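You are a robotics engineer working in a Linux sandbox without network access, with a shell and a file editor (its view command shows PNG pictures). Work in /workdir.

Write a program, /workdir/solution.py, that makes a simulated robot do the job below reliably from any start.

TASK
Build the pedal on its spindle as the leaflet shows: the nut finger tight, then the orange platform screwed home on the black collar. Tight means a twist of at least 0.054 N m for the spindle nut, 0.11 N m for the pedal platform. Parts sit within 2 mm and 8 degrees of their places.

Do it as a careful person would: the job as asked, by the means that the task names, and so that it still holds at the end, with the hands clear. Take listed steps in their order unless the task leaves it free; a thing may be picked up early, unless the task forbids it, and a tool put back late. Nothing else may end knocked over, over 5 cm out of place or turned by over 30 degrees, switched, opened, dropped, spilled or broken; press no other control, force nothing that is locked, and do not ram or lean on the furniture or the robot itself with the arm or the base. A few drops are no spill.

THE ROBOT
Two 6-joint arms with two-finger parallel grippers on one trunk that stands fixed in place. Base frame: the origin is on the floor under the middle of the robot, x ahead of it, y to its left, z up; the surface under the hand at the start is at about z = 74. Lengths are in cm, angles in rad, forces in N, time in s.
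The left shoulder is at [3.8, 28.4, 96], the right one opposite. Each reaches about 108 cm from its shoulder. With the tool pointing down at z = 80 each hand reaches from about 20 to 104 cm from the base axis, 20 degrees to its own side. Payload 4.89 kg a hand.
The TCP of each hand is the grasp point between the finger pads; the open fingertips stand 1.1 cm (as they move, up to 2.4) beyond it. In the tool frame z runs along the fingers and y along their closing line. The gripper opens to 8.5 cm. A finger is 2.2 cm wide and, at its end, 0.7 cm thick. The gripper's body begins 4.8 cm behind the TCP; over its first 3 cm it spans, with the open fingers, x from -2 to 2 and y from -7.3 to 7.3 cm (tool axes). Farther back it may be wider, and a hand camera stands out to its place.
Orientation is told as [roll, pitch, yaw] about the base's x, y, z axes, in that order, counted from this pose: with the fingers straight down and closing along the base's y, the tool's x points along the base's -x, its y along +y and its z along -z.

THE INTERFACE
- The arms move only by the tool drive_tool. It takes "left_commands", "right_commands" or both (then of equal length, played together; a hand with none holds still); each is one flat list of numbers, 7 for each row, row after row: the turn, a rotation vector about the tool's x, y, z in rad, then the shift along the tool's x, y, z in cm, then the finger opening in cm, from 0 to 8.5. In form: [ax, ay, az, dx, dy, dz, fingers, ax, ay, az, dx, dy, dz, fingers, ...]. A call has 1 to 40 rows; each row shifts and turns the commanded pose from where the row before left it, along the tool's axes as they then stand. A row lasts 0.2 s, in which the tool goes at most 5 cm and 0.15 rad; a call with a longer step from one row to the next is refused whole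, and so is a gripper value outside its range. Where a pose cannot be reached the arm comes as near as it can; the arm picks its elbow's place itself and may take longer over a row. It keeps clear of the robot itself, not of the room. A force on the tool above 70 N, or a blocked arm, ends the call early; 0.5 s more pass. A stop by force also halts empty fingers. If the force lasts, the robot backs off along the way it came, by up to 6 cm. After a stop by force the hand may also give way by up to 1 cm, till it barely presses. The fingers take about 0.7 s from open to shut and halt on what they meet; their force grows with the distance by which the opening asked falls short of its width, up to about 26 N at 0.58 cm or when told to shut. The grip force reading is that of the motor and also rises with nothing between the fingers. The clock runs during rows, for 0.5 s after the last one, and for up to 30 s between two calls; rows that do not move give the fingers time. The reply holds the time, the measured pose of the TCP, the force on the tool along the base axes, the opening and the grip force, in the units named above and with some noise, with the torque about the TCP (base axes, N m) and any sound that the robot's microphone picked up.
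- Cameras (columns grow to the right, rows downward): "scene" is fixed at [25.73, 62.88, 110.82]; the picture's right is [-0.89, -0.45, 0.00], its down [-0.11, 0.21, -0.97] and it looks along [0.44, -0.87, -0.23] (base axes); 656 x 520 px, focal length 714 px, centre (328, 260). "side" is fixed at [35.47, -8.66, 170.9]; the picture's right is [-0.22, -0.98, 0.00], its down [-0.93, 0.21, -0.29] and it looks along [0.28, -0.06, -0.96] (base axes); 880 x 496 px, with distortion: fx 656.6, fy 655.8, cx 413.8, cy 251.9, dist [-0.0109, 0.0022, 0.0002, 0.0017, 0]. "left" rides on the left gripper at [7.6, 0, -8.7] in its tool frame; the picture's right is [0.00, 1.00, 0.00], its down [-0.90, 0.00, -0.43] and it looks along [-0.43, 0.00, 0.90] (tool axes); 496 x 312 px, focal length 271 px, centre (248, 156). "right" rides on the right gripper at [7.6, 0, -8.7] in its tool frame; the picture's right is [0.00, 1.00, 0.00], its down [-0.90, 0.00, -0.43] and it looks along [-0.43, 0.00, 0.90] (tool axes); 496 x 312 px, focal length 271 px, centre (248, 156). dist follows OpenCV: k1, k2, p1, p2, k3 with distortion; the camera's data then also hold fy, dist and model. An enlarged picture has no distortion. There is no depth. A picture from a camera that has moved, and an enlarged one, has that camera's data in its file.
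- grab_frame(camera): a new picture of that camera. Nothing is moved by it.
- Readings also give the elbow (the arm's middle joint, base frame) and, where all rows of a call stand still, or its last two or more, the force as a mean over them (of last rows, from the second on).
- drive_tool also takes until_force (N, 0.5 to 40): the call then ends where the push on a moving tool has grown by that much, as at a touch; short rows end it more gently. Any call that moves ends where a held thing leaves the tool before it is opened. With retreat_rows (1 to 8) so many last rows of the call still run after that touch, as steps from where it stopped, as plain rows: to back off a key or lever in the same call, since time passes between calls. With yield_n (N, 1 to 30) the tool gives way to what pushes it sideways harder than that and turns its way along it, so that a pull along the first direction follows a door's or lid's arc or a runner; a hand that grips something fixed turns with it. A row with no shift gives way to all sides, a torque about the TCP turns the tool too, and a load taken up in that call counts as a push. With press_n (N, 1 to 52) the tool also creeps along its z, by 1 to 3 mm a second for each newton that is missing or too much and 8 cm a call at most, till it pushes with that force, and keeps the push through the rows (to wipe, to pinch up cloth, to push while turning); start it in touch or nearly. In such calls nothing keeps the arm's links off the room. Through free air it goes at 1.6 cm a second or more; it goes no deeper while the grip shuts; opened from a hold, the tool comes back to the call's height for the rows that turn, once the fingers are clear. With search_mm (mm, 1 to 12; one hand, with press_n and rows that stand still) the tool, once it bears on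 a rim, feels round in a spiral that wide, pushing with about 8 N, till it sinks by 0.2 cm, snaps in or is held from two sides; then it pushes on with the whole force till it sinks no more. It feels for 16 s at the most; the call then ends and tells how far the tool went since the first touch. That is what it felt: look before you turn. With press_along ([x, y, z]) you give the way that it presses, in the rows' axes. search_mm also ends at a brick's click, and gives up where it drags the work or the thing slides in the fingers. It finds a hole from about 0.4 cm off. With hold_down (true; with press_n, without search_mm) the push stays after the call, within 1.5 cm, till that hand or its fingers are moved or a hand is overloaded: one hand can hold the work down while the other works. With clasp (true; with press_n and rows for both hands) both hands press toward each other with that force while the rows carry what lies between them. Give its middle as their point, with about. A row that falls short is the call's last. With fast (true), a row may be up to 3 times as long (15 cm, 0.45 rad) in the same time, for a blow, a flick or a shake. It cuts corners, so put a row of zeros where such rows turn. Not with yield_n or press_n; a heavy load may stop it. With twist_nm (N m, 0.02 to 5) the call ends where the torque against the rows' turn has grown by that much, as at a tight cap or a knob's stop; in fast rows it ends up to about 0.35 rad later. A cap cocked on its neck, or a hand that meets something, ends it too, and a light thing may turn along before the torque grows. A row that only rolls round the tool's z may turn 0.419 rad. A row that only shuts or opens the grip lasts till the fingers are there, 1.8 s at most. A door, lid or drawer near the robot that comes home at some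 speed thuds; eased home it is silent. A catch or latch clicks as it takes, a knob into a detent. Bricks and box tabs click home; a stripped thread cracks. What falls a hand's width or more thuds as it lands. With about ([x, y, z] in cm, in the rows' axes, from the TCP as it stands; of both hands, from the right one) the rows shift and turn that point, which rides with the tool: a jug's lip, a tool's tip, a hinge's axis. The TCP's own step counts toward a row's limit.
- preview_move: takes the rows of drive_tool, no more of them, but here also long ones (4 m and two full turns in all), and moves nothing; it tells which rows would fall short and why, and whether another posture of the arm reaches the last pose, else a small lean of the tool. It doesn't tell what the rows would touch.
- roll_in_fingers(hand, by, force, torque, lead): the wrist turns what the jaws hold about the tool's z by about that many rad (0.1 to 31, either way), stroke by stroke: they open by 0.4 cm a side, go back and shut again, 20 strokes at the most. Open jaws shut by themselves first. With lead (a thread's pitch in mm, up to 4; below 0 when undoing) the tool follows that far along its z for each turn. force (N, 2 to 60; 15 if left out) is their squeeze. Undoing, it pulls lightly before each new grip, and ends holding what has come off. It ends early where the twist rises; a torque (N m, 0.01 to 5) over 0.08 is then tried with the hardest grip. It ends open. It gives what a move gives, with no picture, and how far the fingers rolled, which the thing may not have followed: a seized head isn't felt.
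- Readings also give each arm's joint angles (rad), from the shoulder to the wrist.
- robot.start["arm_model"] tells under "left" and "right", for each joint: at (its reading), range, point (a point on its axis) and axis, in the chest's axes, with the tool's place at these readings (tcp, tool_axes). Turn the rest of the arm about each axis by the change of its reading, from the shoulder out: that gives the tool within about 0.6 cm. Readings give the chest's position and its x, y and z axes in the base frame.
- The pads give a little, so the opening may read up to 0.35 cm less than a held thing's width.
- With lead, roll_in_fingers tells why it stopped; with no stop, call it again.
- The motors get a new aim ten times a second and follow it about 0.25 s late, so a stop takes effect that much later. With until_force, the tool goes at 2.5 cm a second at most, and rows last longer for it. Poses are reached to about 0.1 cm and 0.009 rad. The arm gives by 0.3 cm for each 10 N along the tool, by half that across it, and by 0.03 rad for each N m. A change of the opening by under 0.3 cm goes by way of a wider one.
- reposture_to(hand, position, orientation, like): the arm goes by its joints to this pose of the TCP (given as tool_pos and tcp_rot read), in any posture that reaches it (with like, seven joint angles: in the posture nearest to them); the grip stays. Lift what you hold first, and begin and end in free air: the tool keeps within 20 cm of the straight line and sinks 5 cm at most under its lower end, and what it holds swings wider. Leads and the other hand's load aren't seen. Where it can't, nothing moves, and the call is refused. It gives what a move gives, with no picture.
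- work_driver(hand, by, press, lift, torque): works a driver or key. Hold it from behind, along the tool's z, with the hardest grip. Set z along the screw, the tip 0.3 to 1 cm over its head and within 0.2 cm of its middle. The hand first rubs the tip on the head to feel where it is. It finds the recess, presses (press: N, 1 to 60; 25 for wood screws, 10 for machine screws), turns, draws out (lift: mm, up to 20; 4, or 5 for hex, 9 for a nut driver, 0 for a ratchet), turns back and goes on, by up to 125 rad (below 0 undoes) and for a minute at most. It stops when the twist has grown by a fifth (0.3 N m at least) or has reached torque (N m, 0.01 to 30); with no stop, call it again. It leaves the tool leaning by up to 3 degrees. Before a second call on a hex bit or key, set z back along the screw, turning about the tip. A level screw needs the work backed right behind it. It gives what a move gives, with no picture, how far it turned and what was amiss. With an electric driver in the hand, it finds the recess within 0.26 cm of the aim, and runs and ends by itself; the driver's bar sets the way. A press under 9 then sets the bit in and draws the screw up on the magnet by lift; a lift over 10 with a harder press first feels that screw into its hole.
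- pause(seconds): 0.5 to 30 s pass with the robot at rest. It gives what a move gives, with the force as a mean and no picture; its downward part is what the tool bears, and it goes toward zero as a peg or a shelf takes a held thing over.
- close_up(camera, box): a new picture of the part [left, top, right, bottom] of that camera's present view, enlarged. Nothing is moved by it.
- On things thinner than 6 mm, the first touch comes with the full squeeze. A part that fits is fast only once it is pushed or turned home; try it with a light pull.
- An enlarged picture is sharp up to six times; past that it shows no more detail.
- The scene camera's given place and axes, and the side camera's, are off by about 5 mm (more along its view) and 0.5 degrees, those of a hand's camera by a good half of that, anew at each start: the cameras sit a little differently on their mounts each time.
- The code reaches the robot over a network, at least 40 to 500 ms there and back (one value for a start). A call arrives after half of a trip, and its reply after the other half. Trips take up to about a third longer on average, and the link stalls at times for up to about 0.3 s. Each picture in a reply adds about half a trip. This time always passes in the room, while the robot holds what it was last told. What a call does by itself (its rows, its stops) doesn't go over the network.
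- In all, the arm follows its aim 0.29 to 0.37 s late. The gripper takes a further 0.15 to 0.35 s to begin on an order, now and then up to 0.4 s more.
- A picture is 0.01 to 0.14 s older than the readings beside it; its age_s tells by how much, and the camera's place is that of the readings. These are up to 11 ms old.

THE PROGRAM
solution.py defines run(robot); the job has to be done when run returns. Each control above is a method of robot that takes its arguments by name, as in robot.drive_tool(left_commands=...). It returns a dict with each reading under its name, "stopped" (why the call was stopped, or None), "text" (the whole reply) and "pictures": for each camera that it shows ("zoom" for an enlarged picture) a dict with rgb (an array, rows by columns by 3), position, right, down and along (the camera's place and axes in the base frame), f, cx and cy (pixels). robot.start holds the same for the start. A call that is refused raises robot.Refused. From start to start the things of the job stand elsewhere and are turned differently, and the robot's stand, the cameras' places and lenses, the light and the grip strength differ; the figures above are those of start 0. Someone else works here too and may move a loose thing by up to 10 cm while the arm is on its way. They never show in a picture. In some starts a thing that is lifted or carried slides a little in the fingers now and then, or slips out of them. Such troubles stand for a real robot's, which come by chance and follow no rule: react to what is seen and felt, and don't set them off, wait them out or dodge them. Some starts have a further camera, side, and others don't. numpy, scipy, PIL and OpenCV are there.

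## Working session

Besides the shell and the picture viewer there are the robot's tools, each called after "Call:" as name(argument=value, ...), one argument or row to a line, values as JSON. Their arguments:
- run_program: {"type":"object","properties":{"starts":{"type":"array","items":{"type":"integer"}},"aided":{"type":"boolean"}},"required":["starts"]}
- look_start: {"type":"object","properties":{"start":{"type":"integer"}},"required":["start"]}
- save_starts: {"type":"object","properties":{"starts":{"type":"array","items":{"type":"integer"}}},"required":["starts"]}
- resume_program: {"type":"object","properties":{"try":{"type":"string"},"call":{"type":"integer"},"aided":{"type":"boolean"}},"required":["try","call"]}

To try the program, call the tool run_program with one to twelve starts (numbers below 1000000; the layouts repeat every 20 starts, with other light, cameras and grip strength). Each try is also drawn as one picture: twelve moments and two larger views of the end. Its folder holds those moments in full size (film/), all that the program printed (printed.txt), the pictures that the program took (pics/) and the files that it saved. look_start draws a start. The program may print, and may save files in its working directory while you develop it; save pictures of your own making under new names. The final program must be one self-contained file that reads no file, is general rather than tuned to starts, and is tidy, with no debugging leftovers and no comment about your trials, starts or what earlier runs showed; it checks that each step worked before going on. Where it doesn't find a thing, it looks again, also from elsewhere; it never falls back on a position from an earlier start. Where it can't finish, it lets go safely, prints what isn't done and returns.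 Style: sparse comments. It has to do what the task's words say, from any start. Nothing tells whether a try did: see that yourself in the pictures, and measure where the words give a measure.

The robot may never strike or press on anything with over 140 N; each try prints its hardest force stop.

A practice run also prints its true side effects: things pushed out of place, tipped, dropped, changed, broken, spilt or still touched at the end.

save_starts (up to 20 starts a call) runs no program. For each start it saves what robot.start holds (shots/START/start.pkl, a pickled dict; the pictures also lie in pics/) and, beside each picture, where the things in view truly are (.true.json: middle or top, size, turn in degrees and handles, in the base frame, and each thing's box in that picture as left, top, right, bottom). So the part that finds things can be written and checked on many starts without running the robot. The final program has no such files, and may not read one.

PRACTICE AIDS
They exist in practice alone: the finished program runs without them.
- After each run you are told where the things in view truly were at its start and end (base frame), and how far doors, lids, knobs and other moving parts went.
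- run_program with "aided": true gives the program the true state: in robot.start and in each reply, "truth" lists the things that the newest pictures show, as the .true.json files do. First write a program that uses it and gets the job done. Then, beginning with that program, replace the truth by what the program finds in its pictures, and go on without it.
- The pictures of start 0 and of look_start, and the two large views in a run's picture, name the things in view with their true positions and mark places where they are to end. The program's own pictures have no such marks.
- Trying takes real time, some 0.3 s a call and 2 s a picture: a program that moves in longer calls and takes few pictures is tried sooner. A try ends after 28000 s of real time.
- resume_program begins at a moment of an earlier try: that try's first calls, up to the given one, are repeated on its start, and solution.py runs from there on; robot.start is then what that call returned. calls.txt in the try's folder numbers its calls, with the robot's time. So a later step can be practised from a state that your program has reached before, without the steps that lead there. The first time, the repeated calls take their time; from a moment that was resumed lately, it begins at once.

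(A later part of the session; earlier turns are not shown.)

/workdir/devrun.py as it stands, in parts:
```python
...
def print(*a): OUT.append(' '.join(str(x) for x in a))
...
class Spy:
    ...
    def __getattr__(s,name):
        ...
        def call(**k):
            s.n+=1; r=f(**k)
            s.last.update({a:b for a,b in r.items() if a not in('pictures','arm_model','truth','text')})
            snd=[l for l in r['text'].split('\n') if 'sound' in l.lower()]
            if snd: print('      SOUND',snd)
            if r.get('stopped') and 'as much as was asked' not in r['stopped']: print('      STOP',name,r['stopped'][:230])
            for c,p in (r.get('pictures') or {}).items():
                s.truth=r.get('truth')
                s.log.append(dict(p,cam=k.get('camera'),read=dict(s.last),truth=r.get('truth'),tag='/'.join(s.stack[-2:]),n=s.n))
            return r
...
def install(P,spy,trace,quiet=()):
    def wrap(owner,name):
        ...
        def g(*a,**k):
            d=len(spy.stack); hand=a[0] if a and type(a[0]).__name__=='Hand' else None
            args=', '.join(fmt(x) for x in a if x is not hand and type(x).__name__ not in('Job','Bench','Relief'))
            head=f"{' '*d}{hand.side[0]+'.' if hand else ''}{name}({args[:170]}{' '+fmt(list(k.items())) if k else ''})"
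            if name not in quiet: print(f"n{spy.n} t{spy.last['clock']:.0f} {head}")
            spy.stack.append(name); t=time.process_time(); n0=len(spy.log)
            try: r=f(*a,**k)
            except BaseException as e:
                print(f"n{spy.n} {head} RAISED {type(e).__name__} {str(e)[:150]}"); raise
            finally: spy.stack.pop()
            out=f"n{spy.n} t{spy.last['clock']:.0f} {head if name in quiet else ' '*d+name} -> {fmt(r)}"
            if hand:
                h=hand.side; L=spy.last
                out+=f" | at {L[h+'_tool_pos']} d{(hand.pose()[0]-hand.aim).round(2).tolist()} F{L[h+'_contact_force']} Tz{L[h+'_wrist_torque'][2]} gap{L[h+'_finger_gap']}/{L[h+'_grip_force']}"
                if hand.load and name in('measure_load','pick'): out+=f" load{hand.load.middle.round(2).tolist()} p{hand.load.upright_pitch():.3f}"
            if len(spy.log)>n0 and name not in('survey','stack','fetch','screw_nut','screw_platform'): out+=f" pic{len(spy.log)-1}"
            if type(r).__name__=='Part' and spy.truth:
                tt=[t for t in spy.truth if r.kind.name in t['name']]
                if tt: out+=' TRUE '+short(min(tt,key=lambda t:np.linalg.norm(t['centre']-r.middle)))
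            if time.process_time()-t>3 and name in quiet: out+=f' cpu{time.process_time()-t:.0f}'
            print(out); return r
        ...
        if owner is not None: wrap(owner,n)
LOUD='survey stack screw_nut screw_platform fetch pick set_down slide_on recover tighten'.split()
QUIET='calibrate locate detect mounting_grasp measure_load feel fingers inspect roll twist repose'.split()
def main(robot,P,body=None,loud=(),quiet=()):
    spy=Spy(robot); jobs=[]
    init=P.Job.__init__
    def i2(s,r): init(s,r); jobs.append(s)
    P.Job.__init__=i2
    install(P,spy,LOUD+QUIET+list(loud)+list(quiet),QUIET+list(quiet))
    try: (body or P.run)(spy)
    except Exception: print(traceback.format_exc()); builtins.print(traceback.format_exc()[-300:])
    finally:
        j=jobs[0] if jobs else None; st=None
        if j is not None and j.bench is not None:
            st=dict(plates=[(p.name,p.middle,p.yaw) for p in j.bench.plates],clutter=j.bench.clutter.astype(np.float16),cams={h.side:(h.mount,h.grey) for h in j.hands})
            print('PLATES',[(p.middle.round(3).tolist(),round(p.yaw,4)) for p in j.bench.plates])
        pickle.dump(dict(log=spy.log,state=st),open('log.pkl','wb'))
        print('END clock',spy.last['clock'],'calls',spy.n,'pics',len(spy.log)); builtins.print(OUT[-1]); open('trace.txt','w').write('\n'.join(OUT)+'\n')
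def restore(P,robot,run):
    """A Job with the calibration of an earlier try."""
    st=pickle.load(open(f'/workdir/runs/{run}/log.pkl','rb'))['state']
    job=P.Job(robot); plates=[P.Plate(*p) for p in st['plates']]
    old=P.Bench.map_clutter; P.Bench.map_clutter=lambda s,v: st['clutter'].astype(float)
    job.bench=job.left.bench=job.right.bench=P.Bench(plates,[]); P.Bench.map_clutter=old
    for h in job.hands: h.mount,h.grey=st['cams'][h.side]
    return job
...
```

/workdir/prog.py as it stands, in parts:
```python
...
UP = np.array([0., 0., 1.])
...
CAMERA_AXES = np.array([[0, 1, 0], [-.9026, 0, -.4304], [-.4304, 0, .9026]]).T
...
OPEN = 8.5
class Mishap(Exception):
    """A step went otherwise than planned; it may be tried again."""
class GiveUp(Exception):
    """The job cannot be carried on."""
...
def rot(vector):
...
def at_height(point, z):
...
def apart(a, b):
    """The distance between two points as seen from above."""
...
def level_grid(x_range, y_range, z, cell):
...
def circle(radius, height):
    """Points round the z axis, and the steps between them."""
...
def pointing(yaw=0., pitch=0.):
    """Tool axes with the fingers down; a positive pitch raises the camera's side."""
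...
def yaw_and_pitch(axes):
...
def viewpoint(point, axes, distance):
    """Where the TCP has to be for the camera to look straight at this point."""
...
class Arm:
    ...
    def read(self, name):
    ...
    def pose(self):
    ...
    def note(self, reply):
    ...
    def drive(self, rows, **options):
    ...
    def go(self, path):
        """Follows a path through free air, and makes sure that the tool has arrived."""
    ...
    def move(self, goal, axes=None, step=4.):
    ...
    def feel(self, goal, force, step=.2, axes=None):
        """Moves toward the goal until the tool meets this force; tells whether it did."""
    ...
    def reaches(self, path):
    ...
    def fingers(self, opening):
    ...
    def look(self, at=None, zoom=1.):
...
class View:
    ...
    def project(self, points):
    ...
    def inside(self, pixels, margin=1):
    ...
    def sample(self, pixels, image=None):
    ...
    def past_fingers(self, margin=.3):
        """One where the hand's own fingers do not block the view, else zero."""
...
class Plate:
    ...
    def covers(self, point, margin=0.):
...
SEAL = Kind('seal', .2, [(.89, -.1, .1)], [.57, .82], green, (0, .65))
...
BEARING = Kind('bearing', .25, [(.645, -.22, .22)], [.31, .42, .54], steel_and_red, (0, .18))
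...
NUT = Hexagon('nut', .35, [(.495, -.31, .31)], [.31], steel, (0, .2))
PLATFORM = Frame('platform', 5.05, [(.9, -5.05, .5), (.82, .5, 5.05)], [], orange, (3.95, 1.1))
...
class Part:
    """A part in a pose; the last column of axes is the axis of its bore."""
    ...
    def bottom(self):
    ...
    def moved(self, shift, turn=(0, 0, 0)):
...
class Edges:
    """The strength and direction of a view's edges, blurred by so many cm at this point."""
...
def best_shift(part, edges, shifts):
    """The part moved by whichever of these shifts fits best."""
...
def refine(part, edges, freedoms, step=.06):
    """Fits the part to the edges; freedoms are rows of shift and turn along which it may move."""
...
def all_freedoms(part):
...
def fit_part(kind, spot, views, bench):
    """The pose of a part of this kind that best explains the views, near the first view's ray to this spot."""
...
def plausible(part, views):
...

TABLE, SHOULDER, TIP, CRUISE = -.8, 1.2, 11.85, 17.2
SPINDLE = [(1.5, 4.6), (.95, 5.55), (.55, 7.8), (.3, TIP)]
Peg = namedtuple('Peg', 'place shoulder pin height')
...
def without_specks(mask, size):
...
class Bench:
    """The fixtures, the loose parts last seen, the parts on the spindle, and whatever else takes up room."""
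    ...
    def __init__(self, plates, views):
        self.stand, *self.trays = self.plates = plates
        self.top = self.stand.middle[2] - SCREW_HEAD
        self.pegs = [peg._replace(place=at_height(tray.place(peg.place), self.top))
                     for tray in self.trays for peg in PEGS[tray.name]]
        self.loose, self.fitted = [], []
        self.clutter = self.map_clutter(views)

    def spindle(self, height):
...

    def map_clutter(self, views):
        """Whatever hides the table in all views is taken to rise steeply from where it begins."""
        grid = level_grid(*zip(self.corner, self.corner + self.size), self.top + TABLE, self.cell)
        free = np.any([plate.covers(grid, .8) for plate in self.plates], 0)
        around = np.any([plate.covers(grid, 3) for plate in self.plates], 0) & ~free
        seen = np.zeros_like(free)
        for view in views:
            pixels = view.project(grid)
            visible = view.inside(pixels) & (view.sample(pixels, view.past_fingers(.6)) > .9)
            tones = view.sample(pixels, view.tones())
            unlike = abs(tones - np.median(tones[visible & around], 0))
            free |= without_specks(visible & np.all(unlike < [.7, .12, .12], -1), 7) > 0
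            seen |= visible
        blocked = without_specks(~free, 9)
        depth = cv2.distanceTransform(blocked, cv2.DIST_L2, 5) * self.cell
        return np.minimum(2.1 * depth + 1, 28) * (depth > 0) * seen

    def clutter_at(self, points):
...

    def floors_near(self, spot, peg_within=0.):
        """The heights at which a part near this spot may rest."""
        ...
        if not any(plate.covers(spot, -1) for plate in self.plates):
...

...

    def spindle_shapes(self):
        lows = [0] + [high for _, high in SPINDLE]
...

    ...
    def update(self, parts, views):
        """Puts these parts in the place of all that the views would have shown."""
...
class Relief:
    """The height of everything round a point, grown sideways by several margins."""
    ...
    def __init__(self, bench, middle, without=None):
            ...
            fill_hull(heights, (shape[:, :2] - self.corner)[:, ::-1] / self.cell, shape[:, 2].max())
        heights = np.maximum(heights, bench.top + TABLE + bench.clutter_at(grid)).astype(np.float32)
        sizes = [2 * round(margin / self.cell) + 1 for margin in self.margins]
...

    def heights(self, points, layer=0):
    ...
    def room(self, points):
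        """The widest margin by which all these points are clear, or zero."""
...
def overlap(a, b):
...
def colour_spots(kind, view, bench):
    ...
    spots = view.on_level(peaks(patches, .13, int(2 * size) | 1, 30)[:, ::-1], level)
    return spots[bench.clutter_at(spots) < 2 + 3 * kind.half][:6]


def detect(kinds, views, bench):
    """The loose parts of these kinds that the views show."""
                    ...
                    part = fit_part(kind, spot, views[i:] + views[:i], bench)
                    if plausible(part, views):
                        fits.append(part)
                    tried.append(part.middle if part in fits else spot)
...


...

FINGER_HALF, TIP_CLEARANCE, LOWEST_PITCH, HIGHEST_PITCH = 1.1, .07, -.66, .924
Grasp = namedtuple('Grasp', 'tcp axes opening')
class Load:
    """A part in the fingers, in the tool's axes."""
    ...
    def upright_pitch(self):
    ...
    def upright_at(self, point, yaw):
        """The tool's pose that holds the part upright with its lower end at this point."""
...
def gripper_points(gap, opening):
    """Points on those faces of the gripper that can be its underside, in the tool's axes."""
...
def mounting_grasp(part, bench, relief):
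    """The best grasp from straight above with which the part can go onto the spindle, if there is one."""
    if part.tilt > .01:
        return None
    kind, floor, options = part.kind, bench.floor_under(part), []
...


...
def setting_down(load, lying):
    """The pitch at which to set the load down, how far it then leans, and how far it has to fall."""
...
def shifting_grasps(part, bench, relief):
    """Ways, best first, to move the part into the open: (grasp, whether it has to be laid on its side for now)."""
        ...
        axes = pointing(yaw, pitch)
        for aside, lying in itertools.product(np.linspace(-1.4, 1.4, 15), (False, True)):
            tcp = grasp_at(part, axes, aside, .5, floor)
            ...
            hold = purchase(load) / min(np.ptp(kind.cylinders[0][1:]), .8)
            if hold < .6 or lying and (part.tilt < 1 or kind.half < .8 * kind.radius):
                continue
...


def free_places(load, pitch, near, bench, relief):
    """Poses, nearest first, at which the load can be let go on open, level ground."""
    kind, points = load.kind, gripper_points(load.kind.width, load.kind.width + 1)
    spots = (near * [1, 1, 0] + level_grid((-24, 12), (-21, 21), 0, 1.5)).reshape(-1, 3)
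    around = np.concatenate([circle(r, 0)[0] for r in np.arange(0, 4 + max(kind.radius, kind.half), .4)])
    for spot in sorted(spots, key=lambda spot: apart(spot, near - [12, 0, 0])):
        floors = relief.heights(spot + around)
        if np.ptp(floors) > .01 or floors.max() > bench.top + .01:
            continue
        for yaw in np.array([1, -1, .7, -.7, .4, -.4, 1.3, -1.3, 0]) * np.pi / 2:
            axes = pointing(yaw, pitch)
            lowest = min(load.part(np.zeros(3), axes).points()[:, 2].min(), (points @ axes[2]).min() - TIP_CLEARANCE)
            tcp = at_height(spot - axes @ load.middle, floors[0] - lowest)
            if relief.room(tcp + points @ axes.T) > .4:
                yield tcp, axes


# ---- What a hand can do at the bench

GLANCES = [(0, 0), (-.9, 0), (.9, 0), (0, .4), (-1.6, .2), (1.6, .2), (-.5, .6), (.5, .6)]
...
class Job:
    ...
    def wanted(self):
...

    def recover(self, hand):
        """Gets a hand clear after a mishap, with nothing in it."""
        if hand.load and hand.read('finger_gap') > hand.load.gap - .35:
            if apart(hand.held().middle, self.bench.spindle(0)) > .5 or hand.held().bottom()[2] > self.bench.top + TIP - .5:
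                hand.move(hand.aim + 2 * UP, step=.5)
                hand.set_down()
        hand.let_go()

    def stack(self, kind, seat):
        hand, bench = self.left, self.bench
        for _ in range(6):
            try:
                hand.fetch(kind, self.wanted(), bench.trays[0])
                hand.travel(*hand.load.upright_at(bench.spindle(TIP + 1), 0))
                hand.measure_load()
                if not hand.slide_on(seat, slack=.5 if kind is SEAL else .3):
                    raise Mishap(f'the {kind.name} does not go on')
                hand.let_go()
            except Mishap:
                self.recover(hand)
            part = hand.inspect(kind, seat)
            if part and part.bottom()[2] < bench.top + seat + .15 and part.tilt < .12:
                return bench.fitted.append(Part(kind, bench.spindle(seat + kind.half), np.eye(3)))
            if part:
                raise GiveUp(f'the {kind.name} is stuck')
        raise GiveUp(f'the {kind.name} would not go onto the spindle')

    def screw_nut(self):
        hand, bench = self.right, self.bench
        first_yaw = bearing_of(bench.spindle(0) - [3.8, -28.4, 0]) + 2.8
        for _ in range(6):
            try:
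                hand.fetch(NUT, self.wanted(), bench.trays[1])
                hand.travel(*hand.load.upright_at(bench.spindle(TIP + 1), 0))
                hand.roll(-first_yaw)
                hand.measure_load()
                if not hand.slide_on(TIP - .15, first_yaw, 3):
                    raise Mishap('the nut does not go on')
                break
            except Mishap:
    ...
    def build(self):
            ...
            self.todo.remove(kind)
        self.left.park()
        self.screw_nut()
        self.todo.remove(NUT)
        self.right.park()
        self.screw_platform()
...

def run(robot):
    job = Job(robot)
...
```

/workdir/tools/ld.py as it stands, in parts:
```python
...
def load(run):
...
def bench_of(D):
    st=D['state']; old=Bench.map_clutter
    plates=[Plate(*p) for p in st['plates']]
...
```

View /workdir/view/a.png

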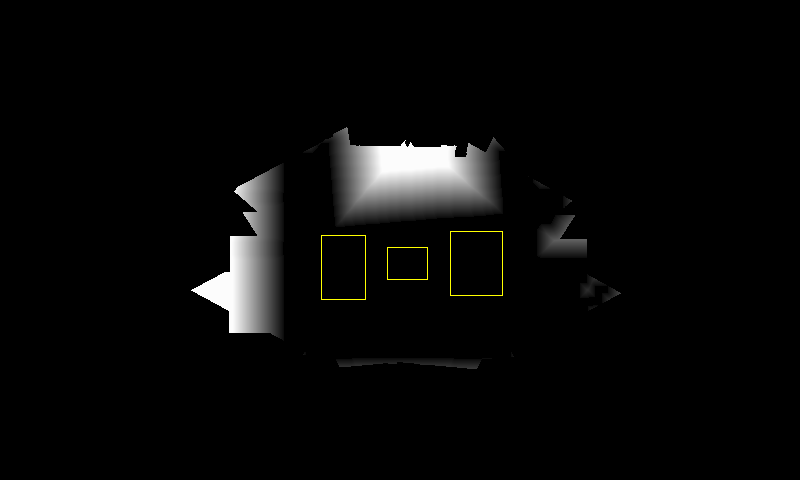

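```bash
cd /workdir; python - <<'E'
s=open('src/50_bench.py').read()
s=s.replace("TABLE, SHOULDER, TIP, CRUISE = -.8, 1.2, 11.85, 17.2\nSPINDLE = [(1.5, 4.6), (.95, 5.55), (.55, 7.8), (.3, TIP)]",
"TABLE, SHOULDER, STEP, TIP = -.8, 1.2, 7.8, 11.85\nSPINDLE = [(1.5, 4.6), (.95, 5.55), (.55, STEP), (.3, TIP)]")
s=s.replace("        self.clutter = self.map_clutter(views)\n","        self.clutter, self.margin = self.map_ground(views)\n")
a=s.index("    def map_clutter"); b=s.index("    def floors_near")
s=s[:a]+'''    def cruising_height(self):
        return max(shape[:, 2].max() for shape in self.spindle_shapes()) + 5.3

    def map_ground(self, views):
        """Two maps: how high clutter may rise where all views miss the table, and how far open ground extends."""
        grid = level_grid(*zip(self.corner, self.corner + self.size), self.top + TABLE, self.cell)
        free = np.any([plate.covers(grid, .8) for plate in self.plates], 0)
        around = np.any([plate.covers(grid, 3) for plate in self.plates], 0) & ~free
        seen = np.zeros_like(free)
        for view in views:
            pixels = view.project(grid)
            visible = view.inside(pixels) & (view.sample(pixels, view.past_fingers(.6)) > .9)
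            tones = view.sample(pixels, view.tones())
            unlike = abs(tones - np.median(tones[visible & around], 0))
            free |= without_specks(visible & np.all(unlike < [.7, .12, .12], -1), 7) > 0
            seen |= visible
        blocked = without_specks(~free, 9)
        depth, margin = (cv2.distanceTransform(mask, cv2.DIST_L2, 5) * self.cell for mask in (blocked, 1 - blocked))
        highest = np.where(grid[..., 0] > self.stand.middle[0] - 8, 28, 2)
        return np.minimum(2.1 * depth + 1, highest) * (depth > 0) * seen, margin

    def lookup(self, chart, points):
        cells = np.clip((points[..., :2] - self.corner) / self.cell + .5, 0, np.array(chart.shape) - 1)
        return chart[cells[..., 0].astype(int), cells[..., 1].astype(int)]

    def lookouts(self, near):
        """Places to look at in turn, from this one outward, so as to cover the open ground."""
        places = (self.spindle(0) + level_grid((-17, 20), (-48, 49), 0, 12)).reshape(-1, 3)
        places = places[self.lookup(self.margin, places) > 0]
        return [at_height(near, self.top)] + sorted(places, key=lambda place: apart(place, near))

'''+s[b:]
s=s.replace("bench.clutter_at(grid)","bench.lookup(bench.clutter, grid)").replace("bench.clutter_at(spots)","bench.lookup(bench.clutter, spots)")
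s=s.replace('''                    if plausible(part, views):
                        fits''','''                    if bench.allows(part) and plausible(part, views):
                        fits''')
s=s.replace('''    def spindle_shapes(self):''','''    def allows(self, part):
        """Whether a loose part can be here: on open ground, and neither sunk nor afloat."""
        lowest = part.points()[:, 2].min()
        in_clutter = self.lookup(self.clutter, part.points()).mean() > .3 * part.kind.half ** 2
        return not in_clutter and self.top + TABLE - .3 < lowest < self.top + SHOULDER + .8

    def spindle_shapes(self):''')
open('src/50_bench.py','w').write(s)

s=open('src/60_grasps.py').read()
s=s.replace("1.1, .07, -.66, .924","1.1, .03, -.66, .924")
s=s.replace("np.linspace(-1.4, 1.4, 15)","np.linspace(-1.4, 1.4, 29)").replace("if hold < .6 or","if hold < .45 or")
s=s.replace("    if part.tilt > .01:\n        return None","    if part.tilt > .01:\n        return None")
a=s.index("def free_places")
s=s[:a]+'''def free_places(load, pitch, near, bench, relief):
    """Poses, nearest first, at which the load can be let go on open, level ground well away from any edge."""
    kind, points = load.kind, gripper_points(load.kind.width, load.kind.width + 1)
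    spots = (near * [1, 1, 0] + level_grid((-12, 13), (-18, 19), 0, 1.5)).reshape(-1, 3)
    spots = spots[bench.lookup(bench.margin, spots) > 7]
    around = np.concatenate([circle(r, 0)[0] for r in np.arange(0, 4 + max(kind.radius, kind.half), .4)])
    for spot in sorted(spots, key=lambda spot: apart(spot, near)):
        floors = relief.heights(spot + around)
        if np.ptp(floors) > .01 or floors.max() > bench.top + .01:
            continue
        for yaw in np.array([0, .4, -.4, .7, -.7, 1, -1, 1.3, -1.3]) * np.pi / 2:
            axes = pointing(yaw, pitch)
            lowest = min(load.part(np.zeros(3), axes).points()[:, 2].min(), (points @ axes[2]).min() - TIP_CLEARANCE)
            tcp = at_height(spot - axes @ load.middle, floors[0] - lowest)
            if relief.room(tcp + points @ axes.T) > .4:
                yield tcp, axes


'''
open('src/60_grasps.py','w').write(s)
E
cat > src/70_hand.py <<'E'
# ---- What a hand can do at the bench

GLANCES = [(0, 0), (-.9, 0), (.9, 0), (0, .4), (-1.6, .2), (1.6, .2), (-.5, .6), (.5, .6), (-.6, -.4), (.6, -.4)]


class Hand(Arm):
    bench = load = last_place = None

    def route(self, goal, axes):
        """Waypoints up to a safe height, across, and down to this pose."""
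        safe, step = self.bench.cruising_height(), 4.
        if self.load:
            safe, step = safe + max(0, self.load.middle[2] + self.load.kind.half - 3.5), 2.
        start, end = (at_height(point, max(point[2], safe)) for point in (self.aim, goal))
        halfway = pointing(*(yaw_and_pitch(self.aim_axes) + yaw_and_pitch(axes)) / 2)
        return [(start, self.aim_axes, 2.), ((start + end) / 2, halfway, step), (end, axes, step), (goal, axes, 2.)]

    def travel(self, goal, axes):
        self.go(self.route(goal, axes))
        self.check_load()

    def park(self):
        self.travel(self.bench.spindle(29) + [-18, 32 * self.sign, 0], pointing())

    def holds(self):
        return self.load is not None and self.read('finger_gap') > self.load.gap - .35

    def check_load(self):
        if self.load and not self.holds():
            raise Mishap(f'the {self.load.kind.name} has slipped out')

    def held(self):
        return self.load.part(*self.pose())

    def glance(self, point, zoom, distance=27.):
        """Up to three pictures of this point, from sides on which nothing stands in the way."""
        relief, points = Relief(self.bench, point), gripper_points(OPEN, OPEN)

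        def hidden(angles):
            ray = point - np.arange(1.8, 14, .3)[:, None] * (pointing(*angles) @ CAMERA_AXES[:, 2])
            return np.any(relief.heights(ray) > np.maximum(ray[:, 2], point[2] + 2))
        poses, views, self.opening = [], [], OPEN
        for angles in sorted(GLANCES, key=hidden):
            axes = pointing(*angles)
            tcp = viewpoint(point, axes, distance)
            tcp[2] = max(tcp[2], self.bench.cruising_height() - 1)
            if len(poses) < 3 and relief.room(tcp + points @ axes.T) > .4 and self.reaches(self.route(tcp, axes)):
                poses.append((tcp, axes))
        poses.sort(key=lambda pose: yaw_and_pitch(pose[1])[0], reverse=bool(yaw_and_pitch(self.aim_axes)[0] > 0))
        for tcp, axes in poses:
            self.travel(tcp, axes)
            views.append(self.look(point, zoom))
        return views

    def examine(self, rough, wanted):
        """Measures a part from close by; gives None if it turns out to be none."""
        bench, kind = self.bench, rough.kind
        views = self.glance(rough.middle, kind.zoom)
        if len(views) < 2:
            return None
        rivals = [other for other in wanted if other is kind or {other, kind} == {BEARING, NUT}]
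        part = max((fit_part(other, rough.middle, views, bench) for other in rivals), key=lambda p: p.evidence)
        return part if bench.allows(part) and plausible(part, views) else None

    def locate(self, kind, wanted):
        """Yields the loose parts of this kind, looking farther and farther round the place where one should be."""
        bench, known = self.bench, []
        for place in bench.lookouts(self.last_place):
            views = self.glance(place + UP, 1.8)
            bench.update(detect(wanted, views, bench), views)
            for rough in sorted((p for p in bench.loose if p.kind is kind), key=lambda p: p.tilt - p.match):
                if not any(overlap(rough, other) for other in known):
                    bench.loose.remove(rough)
                    part = self.examine(rough, wanted)
                    if part:
                        bench.loose.append(part)
                        known.append(part)
                        if part.kind is kind:
                            yield part

    def grip(self, width):
        """Shuts the fingers gently on a part of this width."""
        steps = max(1, int((self.opening - width) / .32))
        for opening in np.linspace(self.opening, width, steps + 1)[1:]:
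            self.fingers(opening)
        gap = self.fingers(0)
        if abs(gap - width) > .25:
            raise Mishap('the fingers have missed the part')
        return gap

    def take(self, part, grasp):
        """Goes down over the part, as far as planned or until the fingertips touch, and grips it."""
        self.move(grasp.tcp + 2.2 * UP, grasp.axes, 1.)
        self.feel(grasp.tcp + .3 * UP, 4, .3)
        if self.pose()[0][2] < grasp.tcp[2] + .55:
            self.feel(grasp.tcp - .12 * UP, 3, .08)
        if self.pose()[0][2] > grasp.tcp[2] + .3:
            raise Mishap('something is in the way of the fingers')
        gap = self.grip(part.kind.width)
        self.load = Load(part, *self.pose())
        self.load.middle[1], self.load.gap = 0, gap

    def pick(self, part, grasp):
        kind, self.last_place = part.kind, part.middle
        self.opening = grasp.opening
        self.travel(grasp.tcp + 4 * UP, grasp.axes)
        view = self.look(part.middle, min(kind.zoom, 4))
        now = refine(part, [Edges(view, part.middle, .03 * kind.grain)], np.eye(6)[:2], .06)
        if apart(now.middle, part.middle) > .25 or not plausible(now, [view]):
            raise Mishap(f'the {kind.name} has been moved')
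        self.take(part, grasp)
        self.bench.loose.remove(part)
        self.move(self.aim + (4.2 if kind is PLATFORM else 2.2) * UP, step=.5)
        self.check_load()

    def let_go(self):
        width = self.load.kind.width if self.load else self.read('finger_gap')
        self.load = None
        self.fingers(min(OPEN, width + .9))

    def set_down(self, lying=False):
        """Sets what the hand holds down on open ground in front of the plates."""
        bench = self.bench
        near = bench.spindle(0) + [-14, np.clip(self.aim[1] - bench.stand.middle[1], -16, 16), 0]
        places = free_places(self.load, setting_down(self.load, lying)[0], near, bench, Relief(bench, near))
        for tcp, axes in itertools.islice(places, 40):
            if self.reaches(self.route(tcp, axes)):
                self.travel(tcp + 1.5 * UP, axes)
                self.feel(tcp - .2 * UP, 3, .15)
                self.last_place = self.held().middle
                return self.let_go()
        raise GiveUp(f'there is no room to set the {self.load.kind.name} down')

    def fetch(self, kind, wanted):
        """Takes up a part of this kind, upright and from above; one that lies awkwardly is first moved."""
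        for part in self.locate(kind, wanted):
            relief = Relief(self.bench, part.middle, part)
            grasp = mounting_grasp(part, self.bench, relief)
            if grasp:
                return self.pick(part, grasp)
            for grasp, lying in shifting_grasps(part, self.bench, relief)[:200]:
                if self.reaches(self.route(grasp.tcp, grasp.axes)):
                    self.pick(part, grasp)
                    self.set_down(lying)
                    raise Mishap(f'the {kind.name} had to be moved first')
        raise GiveUp(f'no {kind.name} is to be found where the fingers can take it')

    def search(self, width, force=8.):
        """Presses the load down, feeling round in a spiral this wide (mm) if it bears on a rim."""
        stop = self.drive([[0] * 6 + [self.opening]] * 2, press_n=force, search_mm=width)
        self.aim, self.aim_axes = self.pose()
        self.check_load()
        return stop or ''

    def slide_on(self, below, yaw=0.):
        """Lowers the load down the spindle until it bears on something under this height."""
        for width in (3, 3, 4, 6):
            height = min(self.held().bottom()[2] - self.bench.top, TIP + .3)
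            self.feel(self.load.upright_at(self.bench.spindle(height), yaw)[0], 3, axes=pointing(yaw))
            self.search(width)
            if self.held().bottom()[2] < self.bench.top + below:
                return
            self.move(self.aim + .4 * UP, step=.4)
        raise Mishap(f'the {self.load.kind.name} does not go onto the spindle')

    def inspect(self, kind, lowest):
        """The part of this kind that sits on the spindle at this height or above, if there is one."""
        point, views = self.bench.spindle(lowest + kind.half), []
        self.opening = OPEN
        for yaw in (-.5, .5) if self.aim_axes[0, 1] > 0 else (.5, -.5):
            axes = pointing(yaw, -.55)
            tcp = viewpoint(point, axes, 27)
            self.travel(at_height(tcp, max(tcp[2], self.bench.cruising_height())), axes)
            views.append(self.look(point + UP * (kind is not PLATFORM), min(kind.zoom, 4)))
        edges = [Edges(view, point, .03 * kind.grain) for view in views]
        rises = np.arange(-.2, max(TIP - lowest, 1) + .2, .04)[:, None] * UP
        stances = [axes for axes in kind.stances() if axes[2, 2] > .99]
        part = max((best_shift(Part(kind, point, axes), edges, rises) for axes in stances), key=lambda p: p.evidence)
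        part = refine(part, [Edges(view, point, .02 * kind.grain) for view in views], all_freedoms(part), .04)
        return part if plausible(part, views) and apart(part.middle, point) < .5 else None

    def roll(self, angle, step=.4, lead=0., **options):
        """Turns about the tool's z, sinking by lead for each turn; tells why it stopped, if it did."""
        n, sink = int(np.ceil(abs(angle) / step)), lead * angle / (2 * np.pi)
        stop = self.drive([[0, 0, angle / n, 0, 0, sink / n, self.opening]] * n, **options)
        self.aim, self.aim_axes = self.aim + sink * self.aim_axes[:, 2], self.aim_axes @ rot([0, 0, angle])
        if stop:
            self.aim, self.aim_axes = self.pose()
        return stop

    def twist(self, readings):
        """The mean twist with which the tool is tightening."""
        values = []
        for _ in range(readings):
            self.note(self.robot.pause(seconds=.5))
            values.append(self.read('wrist_torque')[2])
        return np.mean(values)

    def tighten(self, goal, most, step=.04):
        """Turns on in small steps until the twist has reached the goal; gives the twist at the end."""
        for _ in range(int(most / step)):
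            self.roll(step)
            if self.read('wrist_torque')[2] > goal - .04 and self.twist(5) > goal:
                break
        return self.twist(6)


E
python - <<'E'
s=open('/workdir/src/80_job.py').read()
a=s.index("    def recover"); b=s.index("    def screw_nut")
s=s[:a]+'''    def recover(self, hand):
        """Empties a hand after a mishap."""
        if hand.holds():
            hand.set_down()
        elif hand.load:
            hand.last_place = hand.held().middle
        hand.let_go()

    def mount(self, hand, kind, seat, put_on, tray):
        """Fetches a part and puts it on, again and again until it is seen on the spindle; gives its pose there."""
        hand.last_place, trouble = tray.middle, None
        for _ in range(10):
            try:
                hand.fetch(kind, self.wanted())
                hand.travel(*hand.load.upright_at(self.bench.spindle(TIP + 1.5), 0))
                put_on()
            except Mishap as mishap:
                trouble = mishap
                self.recover(hand)
                if apart(hand.last_place, self.bench.spindle(0)) > 3:
                    continue
            part = hand.inspect(kind, seat)
            if part:
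                return part
        raise GiveUp(str(trouble or f'the {kind.name} does not stay on the spindle'))

    def stack(self, kind, seat):
        hand, bench = self.left, self.bench

        def put_on():
            hand.slide_on((STEP if seat < STEP else TIP) - .5)
            hand.last_place = bench.spindle(0)
            hand.let_go()
        part = self.mount(hand, kind, seat, put_on, bench.trays[0])
        if part.bottom()[2] > bench.top + seat + (1.4 if kind is SEAL else .17):
            raise GiveUp(f'the {kind.name} is stuck')
        bench.fitted.append(Part(kind, bench.spindle(seat + kind.half), np.eye(3)))

'''+s[b:]
a=s.index("        self.left.park()\n        self.screw_nut()"); b=s.index("def run(")
s=s[:a]+"        self.left.park()\n\n\n"+s[b:]
open('/workdir/src/80_job.py','w').write(s)
s=open('/workdir/devrun.py').read()
s=s.replace("clutter=j.bench.clutter.astype(np.float16),","clutter=j.bench.clutter.astype(np.float16),margin=j.bench.margin.astype(np.float16),")
s=s.replace("old=P.Bench.map_clutter; P.Bench.map_clutter=lambda s,v: st['clutter'].astype(float)","old=P.Bench.map_ground; P.Bench.map_ground=lambda s,v: (st['clutter'].astype(float),st['margin'].astype(float))").replace("P.Bench.map_clutter=old","P.Bench.map_ground=old")
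s=s.replace("LOUD='survey stack screw_nut screw_platform fetch pick set_down slide_on recover tighten'.split()","LOUD='stack screw_nut screw_platform pick set_down'.split()")
s=s.replace("QUIET='calibrate locate detect mounting_grasp measure_load feel fingers inspect roll twist repose'.split()","QUIET='survey calibrate examine detect take search slide_on recover fetch inspect roll twist tighten repose'.split()")
s=s.replace("name in('measure_load','pick')","name in('take','search')").replace("p{hand.load.upright_pitch():.3f}","bot{(hand.held().bottom()-hand.bench.spindle(0)).round(2).tolist()}")
s=s.replace("'as much as was asked' not in r['stopped']","'as much as was asked' not in r['stopped'] and 'sank and bears' not in r['stopped']")
open('/workdir/devrun.py','w').write(s)
s=open('/workdir/tools/ld.py').read().replace("; old=Bench.map_clutter","")
open('/workdir/tools/ld.py','w').write(s)
E
sh tools/build.sh; sed -i 's/^im=np.clip.*$//; s/^for p in b.plates.*$//; s/^cv2.imwrite.*$//' /tmp/t.py; cat >> /tmp/t.py <<'E'
print([(p-b.spindle(0))[:2].round().tolist() for p in b.lookouts(b.trays[0].middle)])
E
python /tmp/t.py; cat > solution.py <<'E'
import sys; sys.path.insert(0,'/workdir')
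import prog, devrun
def run(robot): devrun.main(robot, prog)
E
```

```text
(0.73, 4.58) 75.04 mount None 229 [[0.78, 0.4], [1.04, 0.4]] 0.8
(0, 3) 75.04 mount None 4 [[1.56, 0.79], [1.56, 0.92]] 0.7
(-3, 0) 75.04 mount None 2 [[-0.0, -0.66], [-0.0, -0.66]] 0.8
(3, 0) 75.04 mount None 0 [] 0.8
(2.3, 2.3) 75.04 mount None 2 [[0.78, 0.4], [0.78, 0.4]] 0.8
(-2.2, 0) 75.04 mount None 0 [] 0.8
(0, -2.2) 75.04 mount None 0 [] 0.8
(-4.8, 0) 74.24 mount None 0 [] 0.8
(5, 0) 74.24 mount None 0 [] 0.8
(0, 6) 74.24 mount None 15 [[-1.56, 0.0], [-1.56, -0.13]] 0.8
(0, 8) 74.24 mount [-1.17  0.  ] 1073 [[-1.3, 0.0], [-1.56, 0.0]] 1.0
(7, 0) 74.24 mount [0.63 0.  ] 5 [[0.78, 0.0], [0.78, 0.0]] 0.8
(9, 10) 74.24 mount None 0 [] 0.8
[[-1.0, 16.0], [-5.0, 12.0], [-5.0, 24.0], [7.0, 12.0], [7.0, 24.0], [-17.0, 12.0], [-5.0, 0.0], [-17.0, 24.0], [7.0, 0.0], [19.0, 24.0], [-17.0, 0.0], [-5.0, -12.0], [7.0, -12.0], [-17.0, -12.0], [-5.0, -24.0], [7.0, -24.0], [-17.0, -24.0], [19.0, -24.0], [-5.0, -36.0], [-17.0, -36.0]]
```

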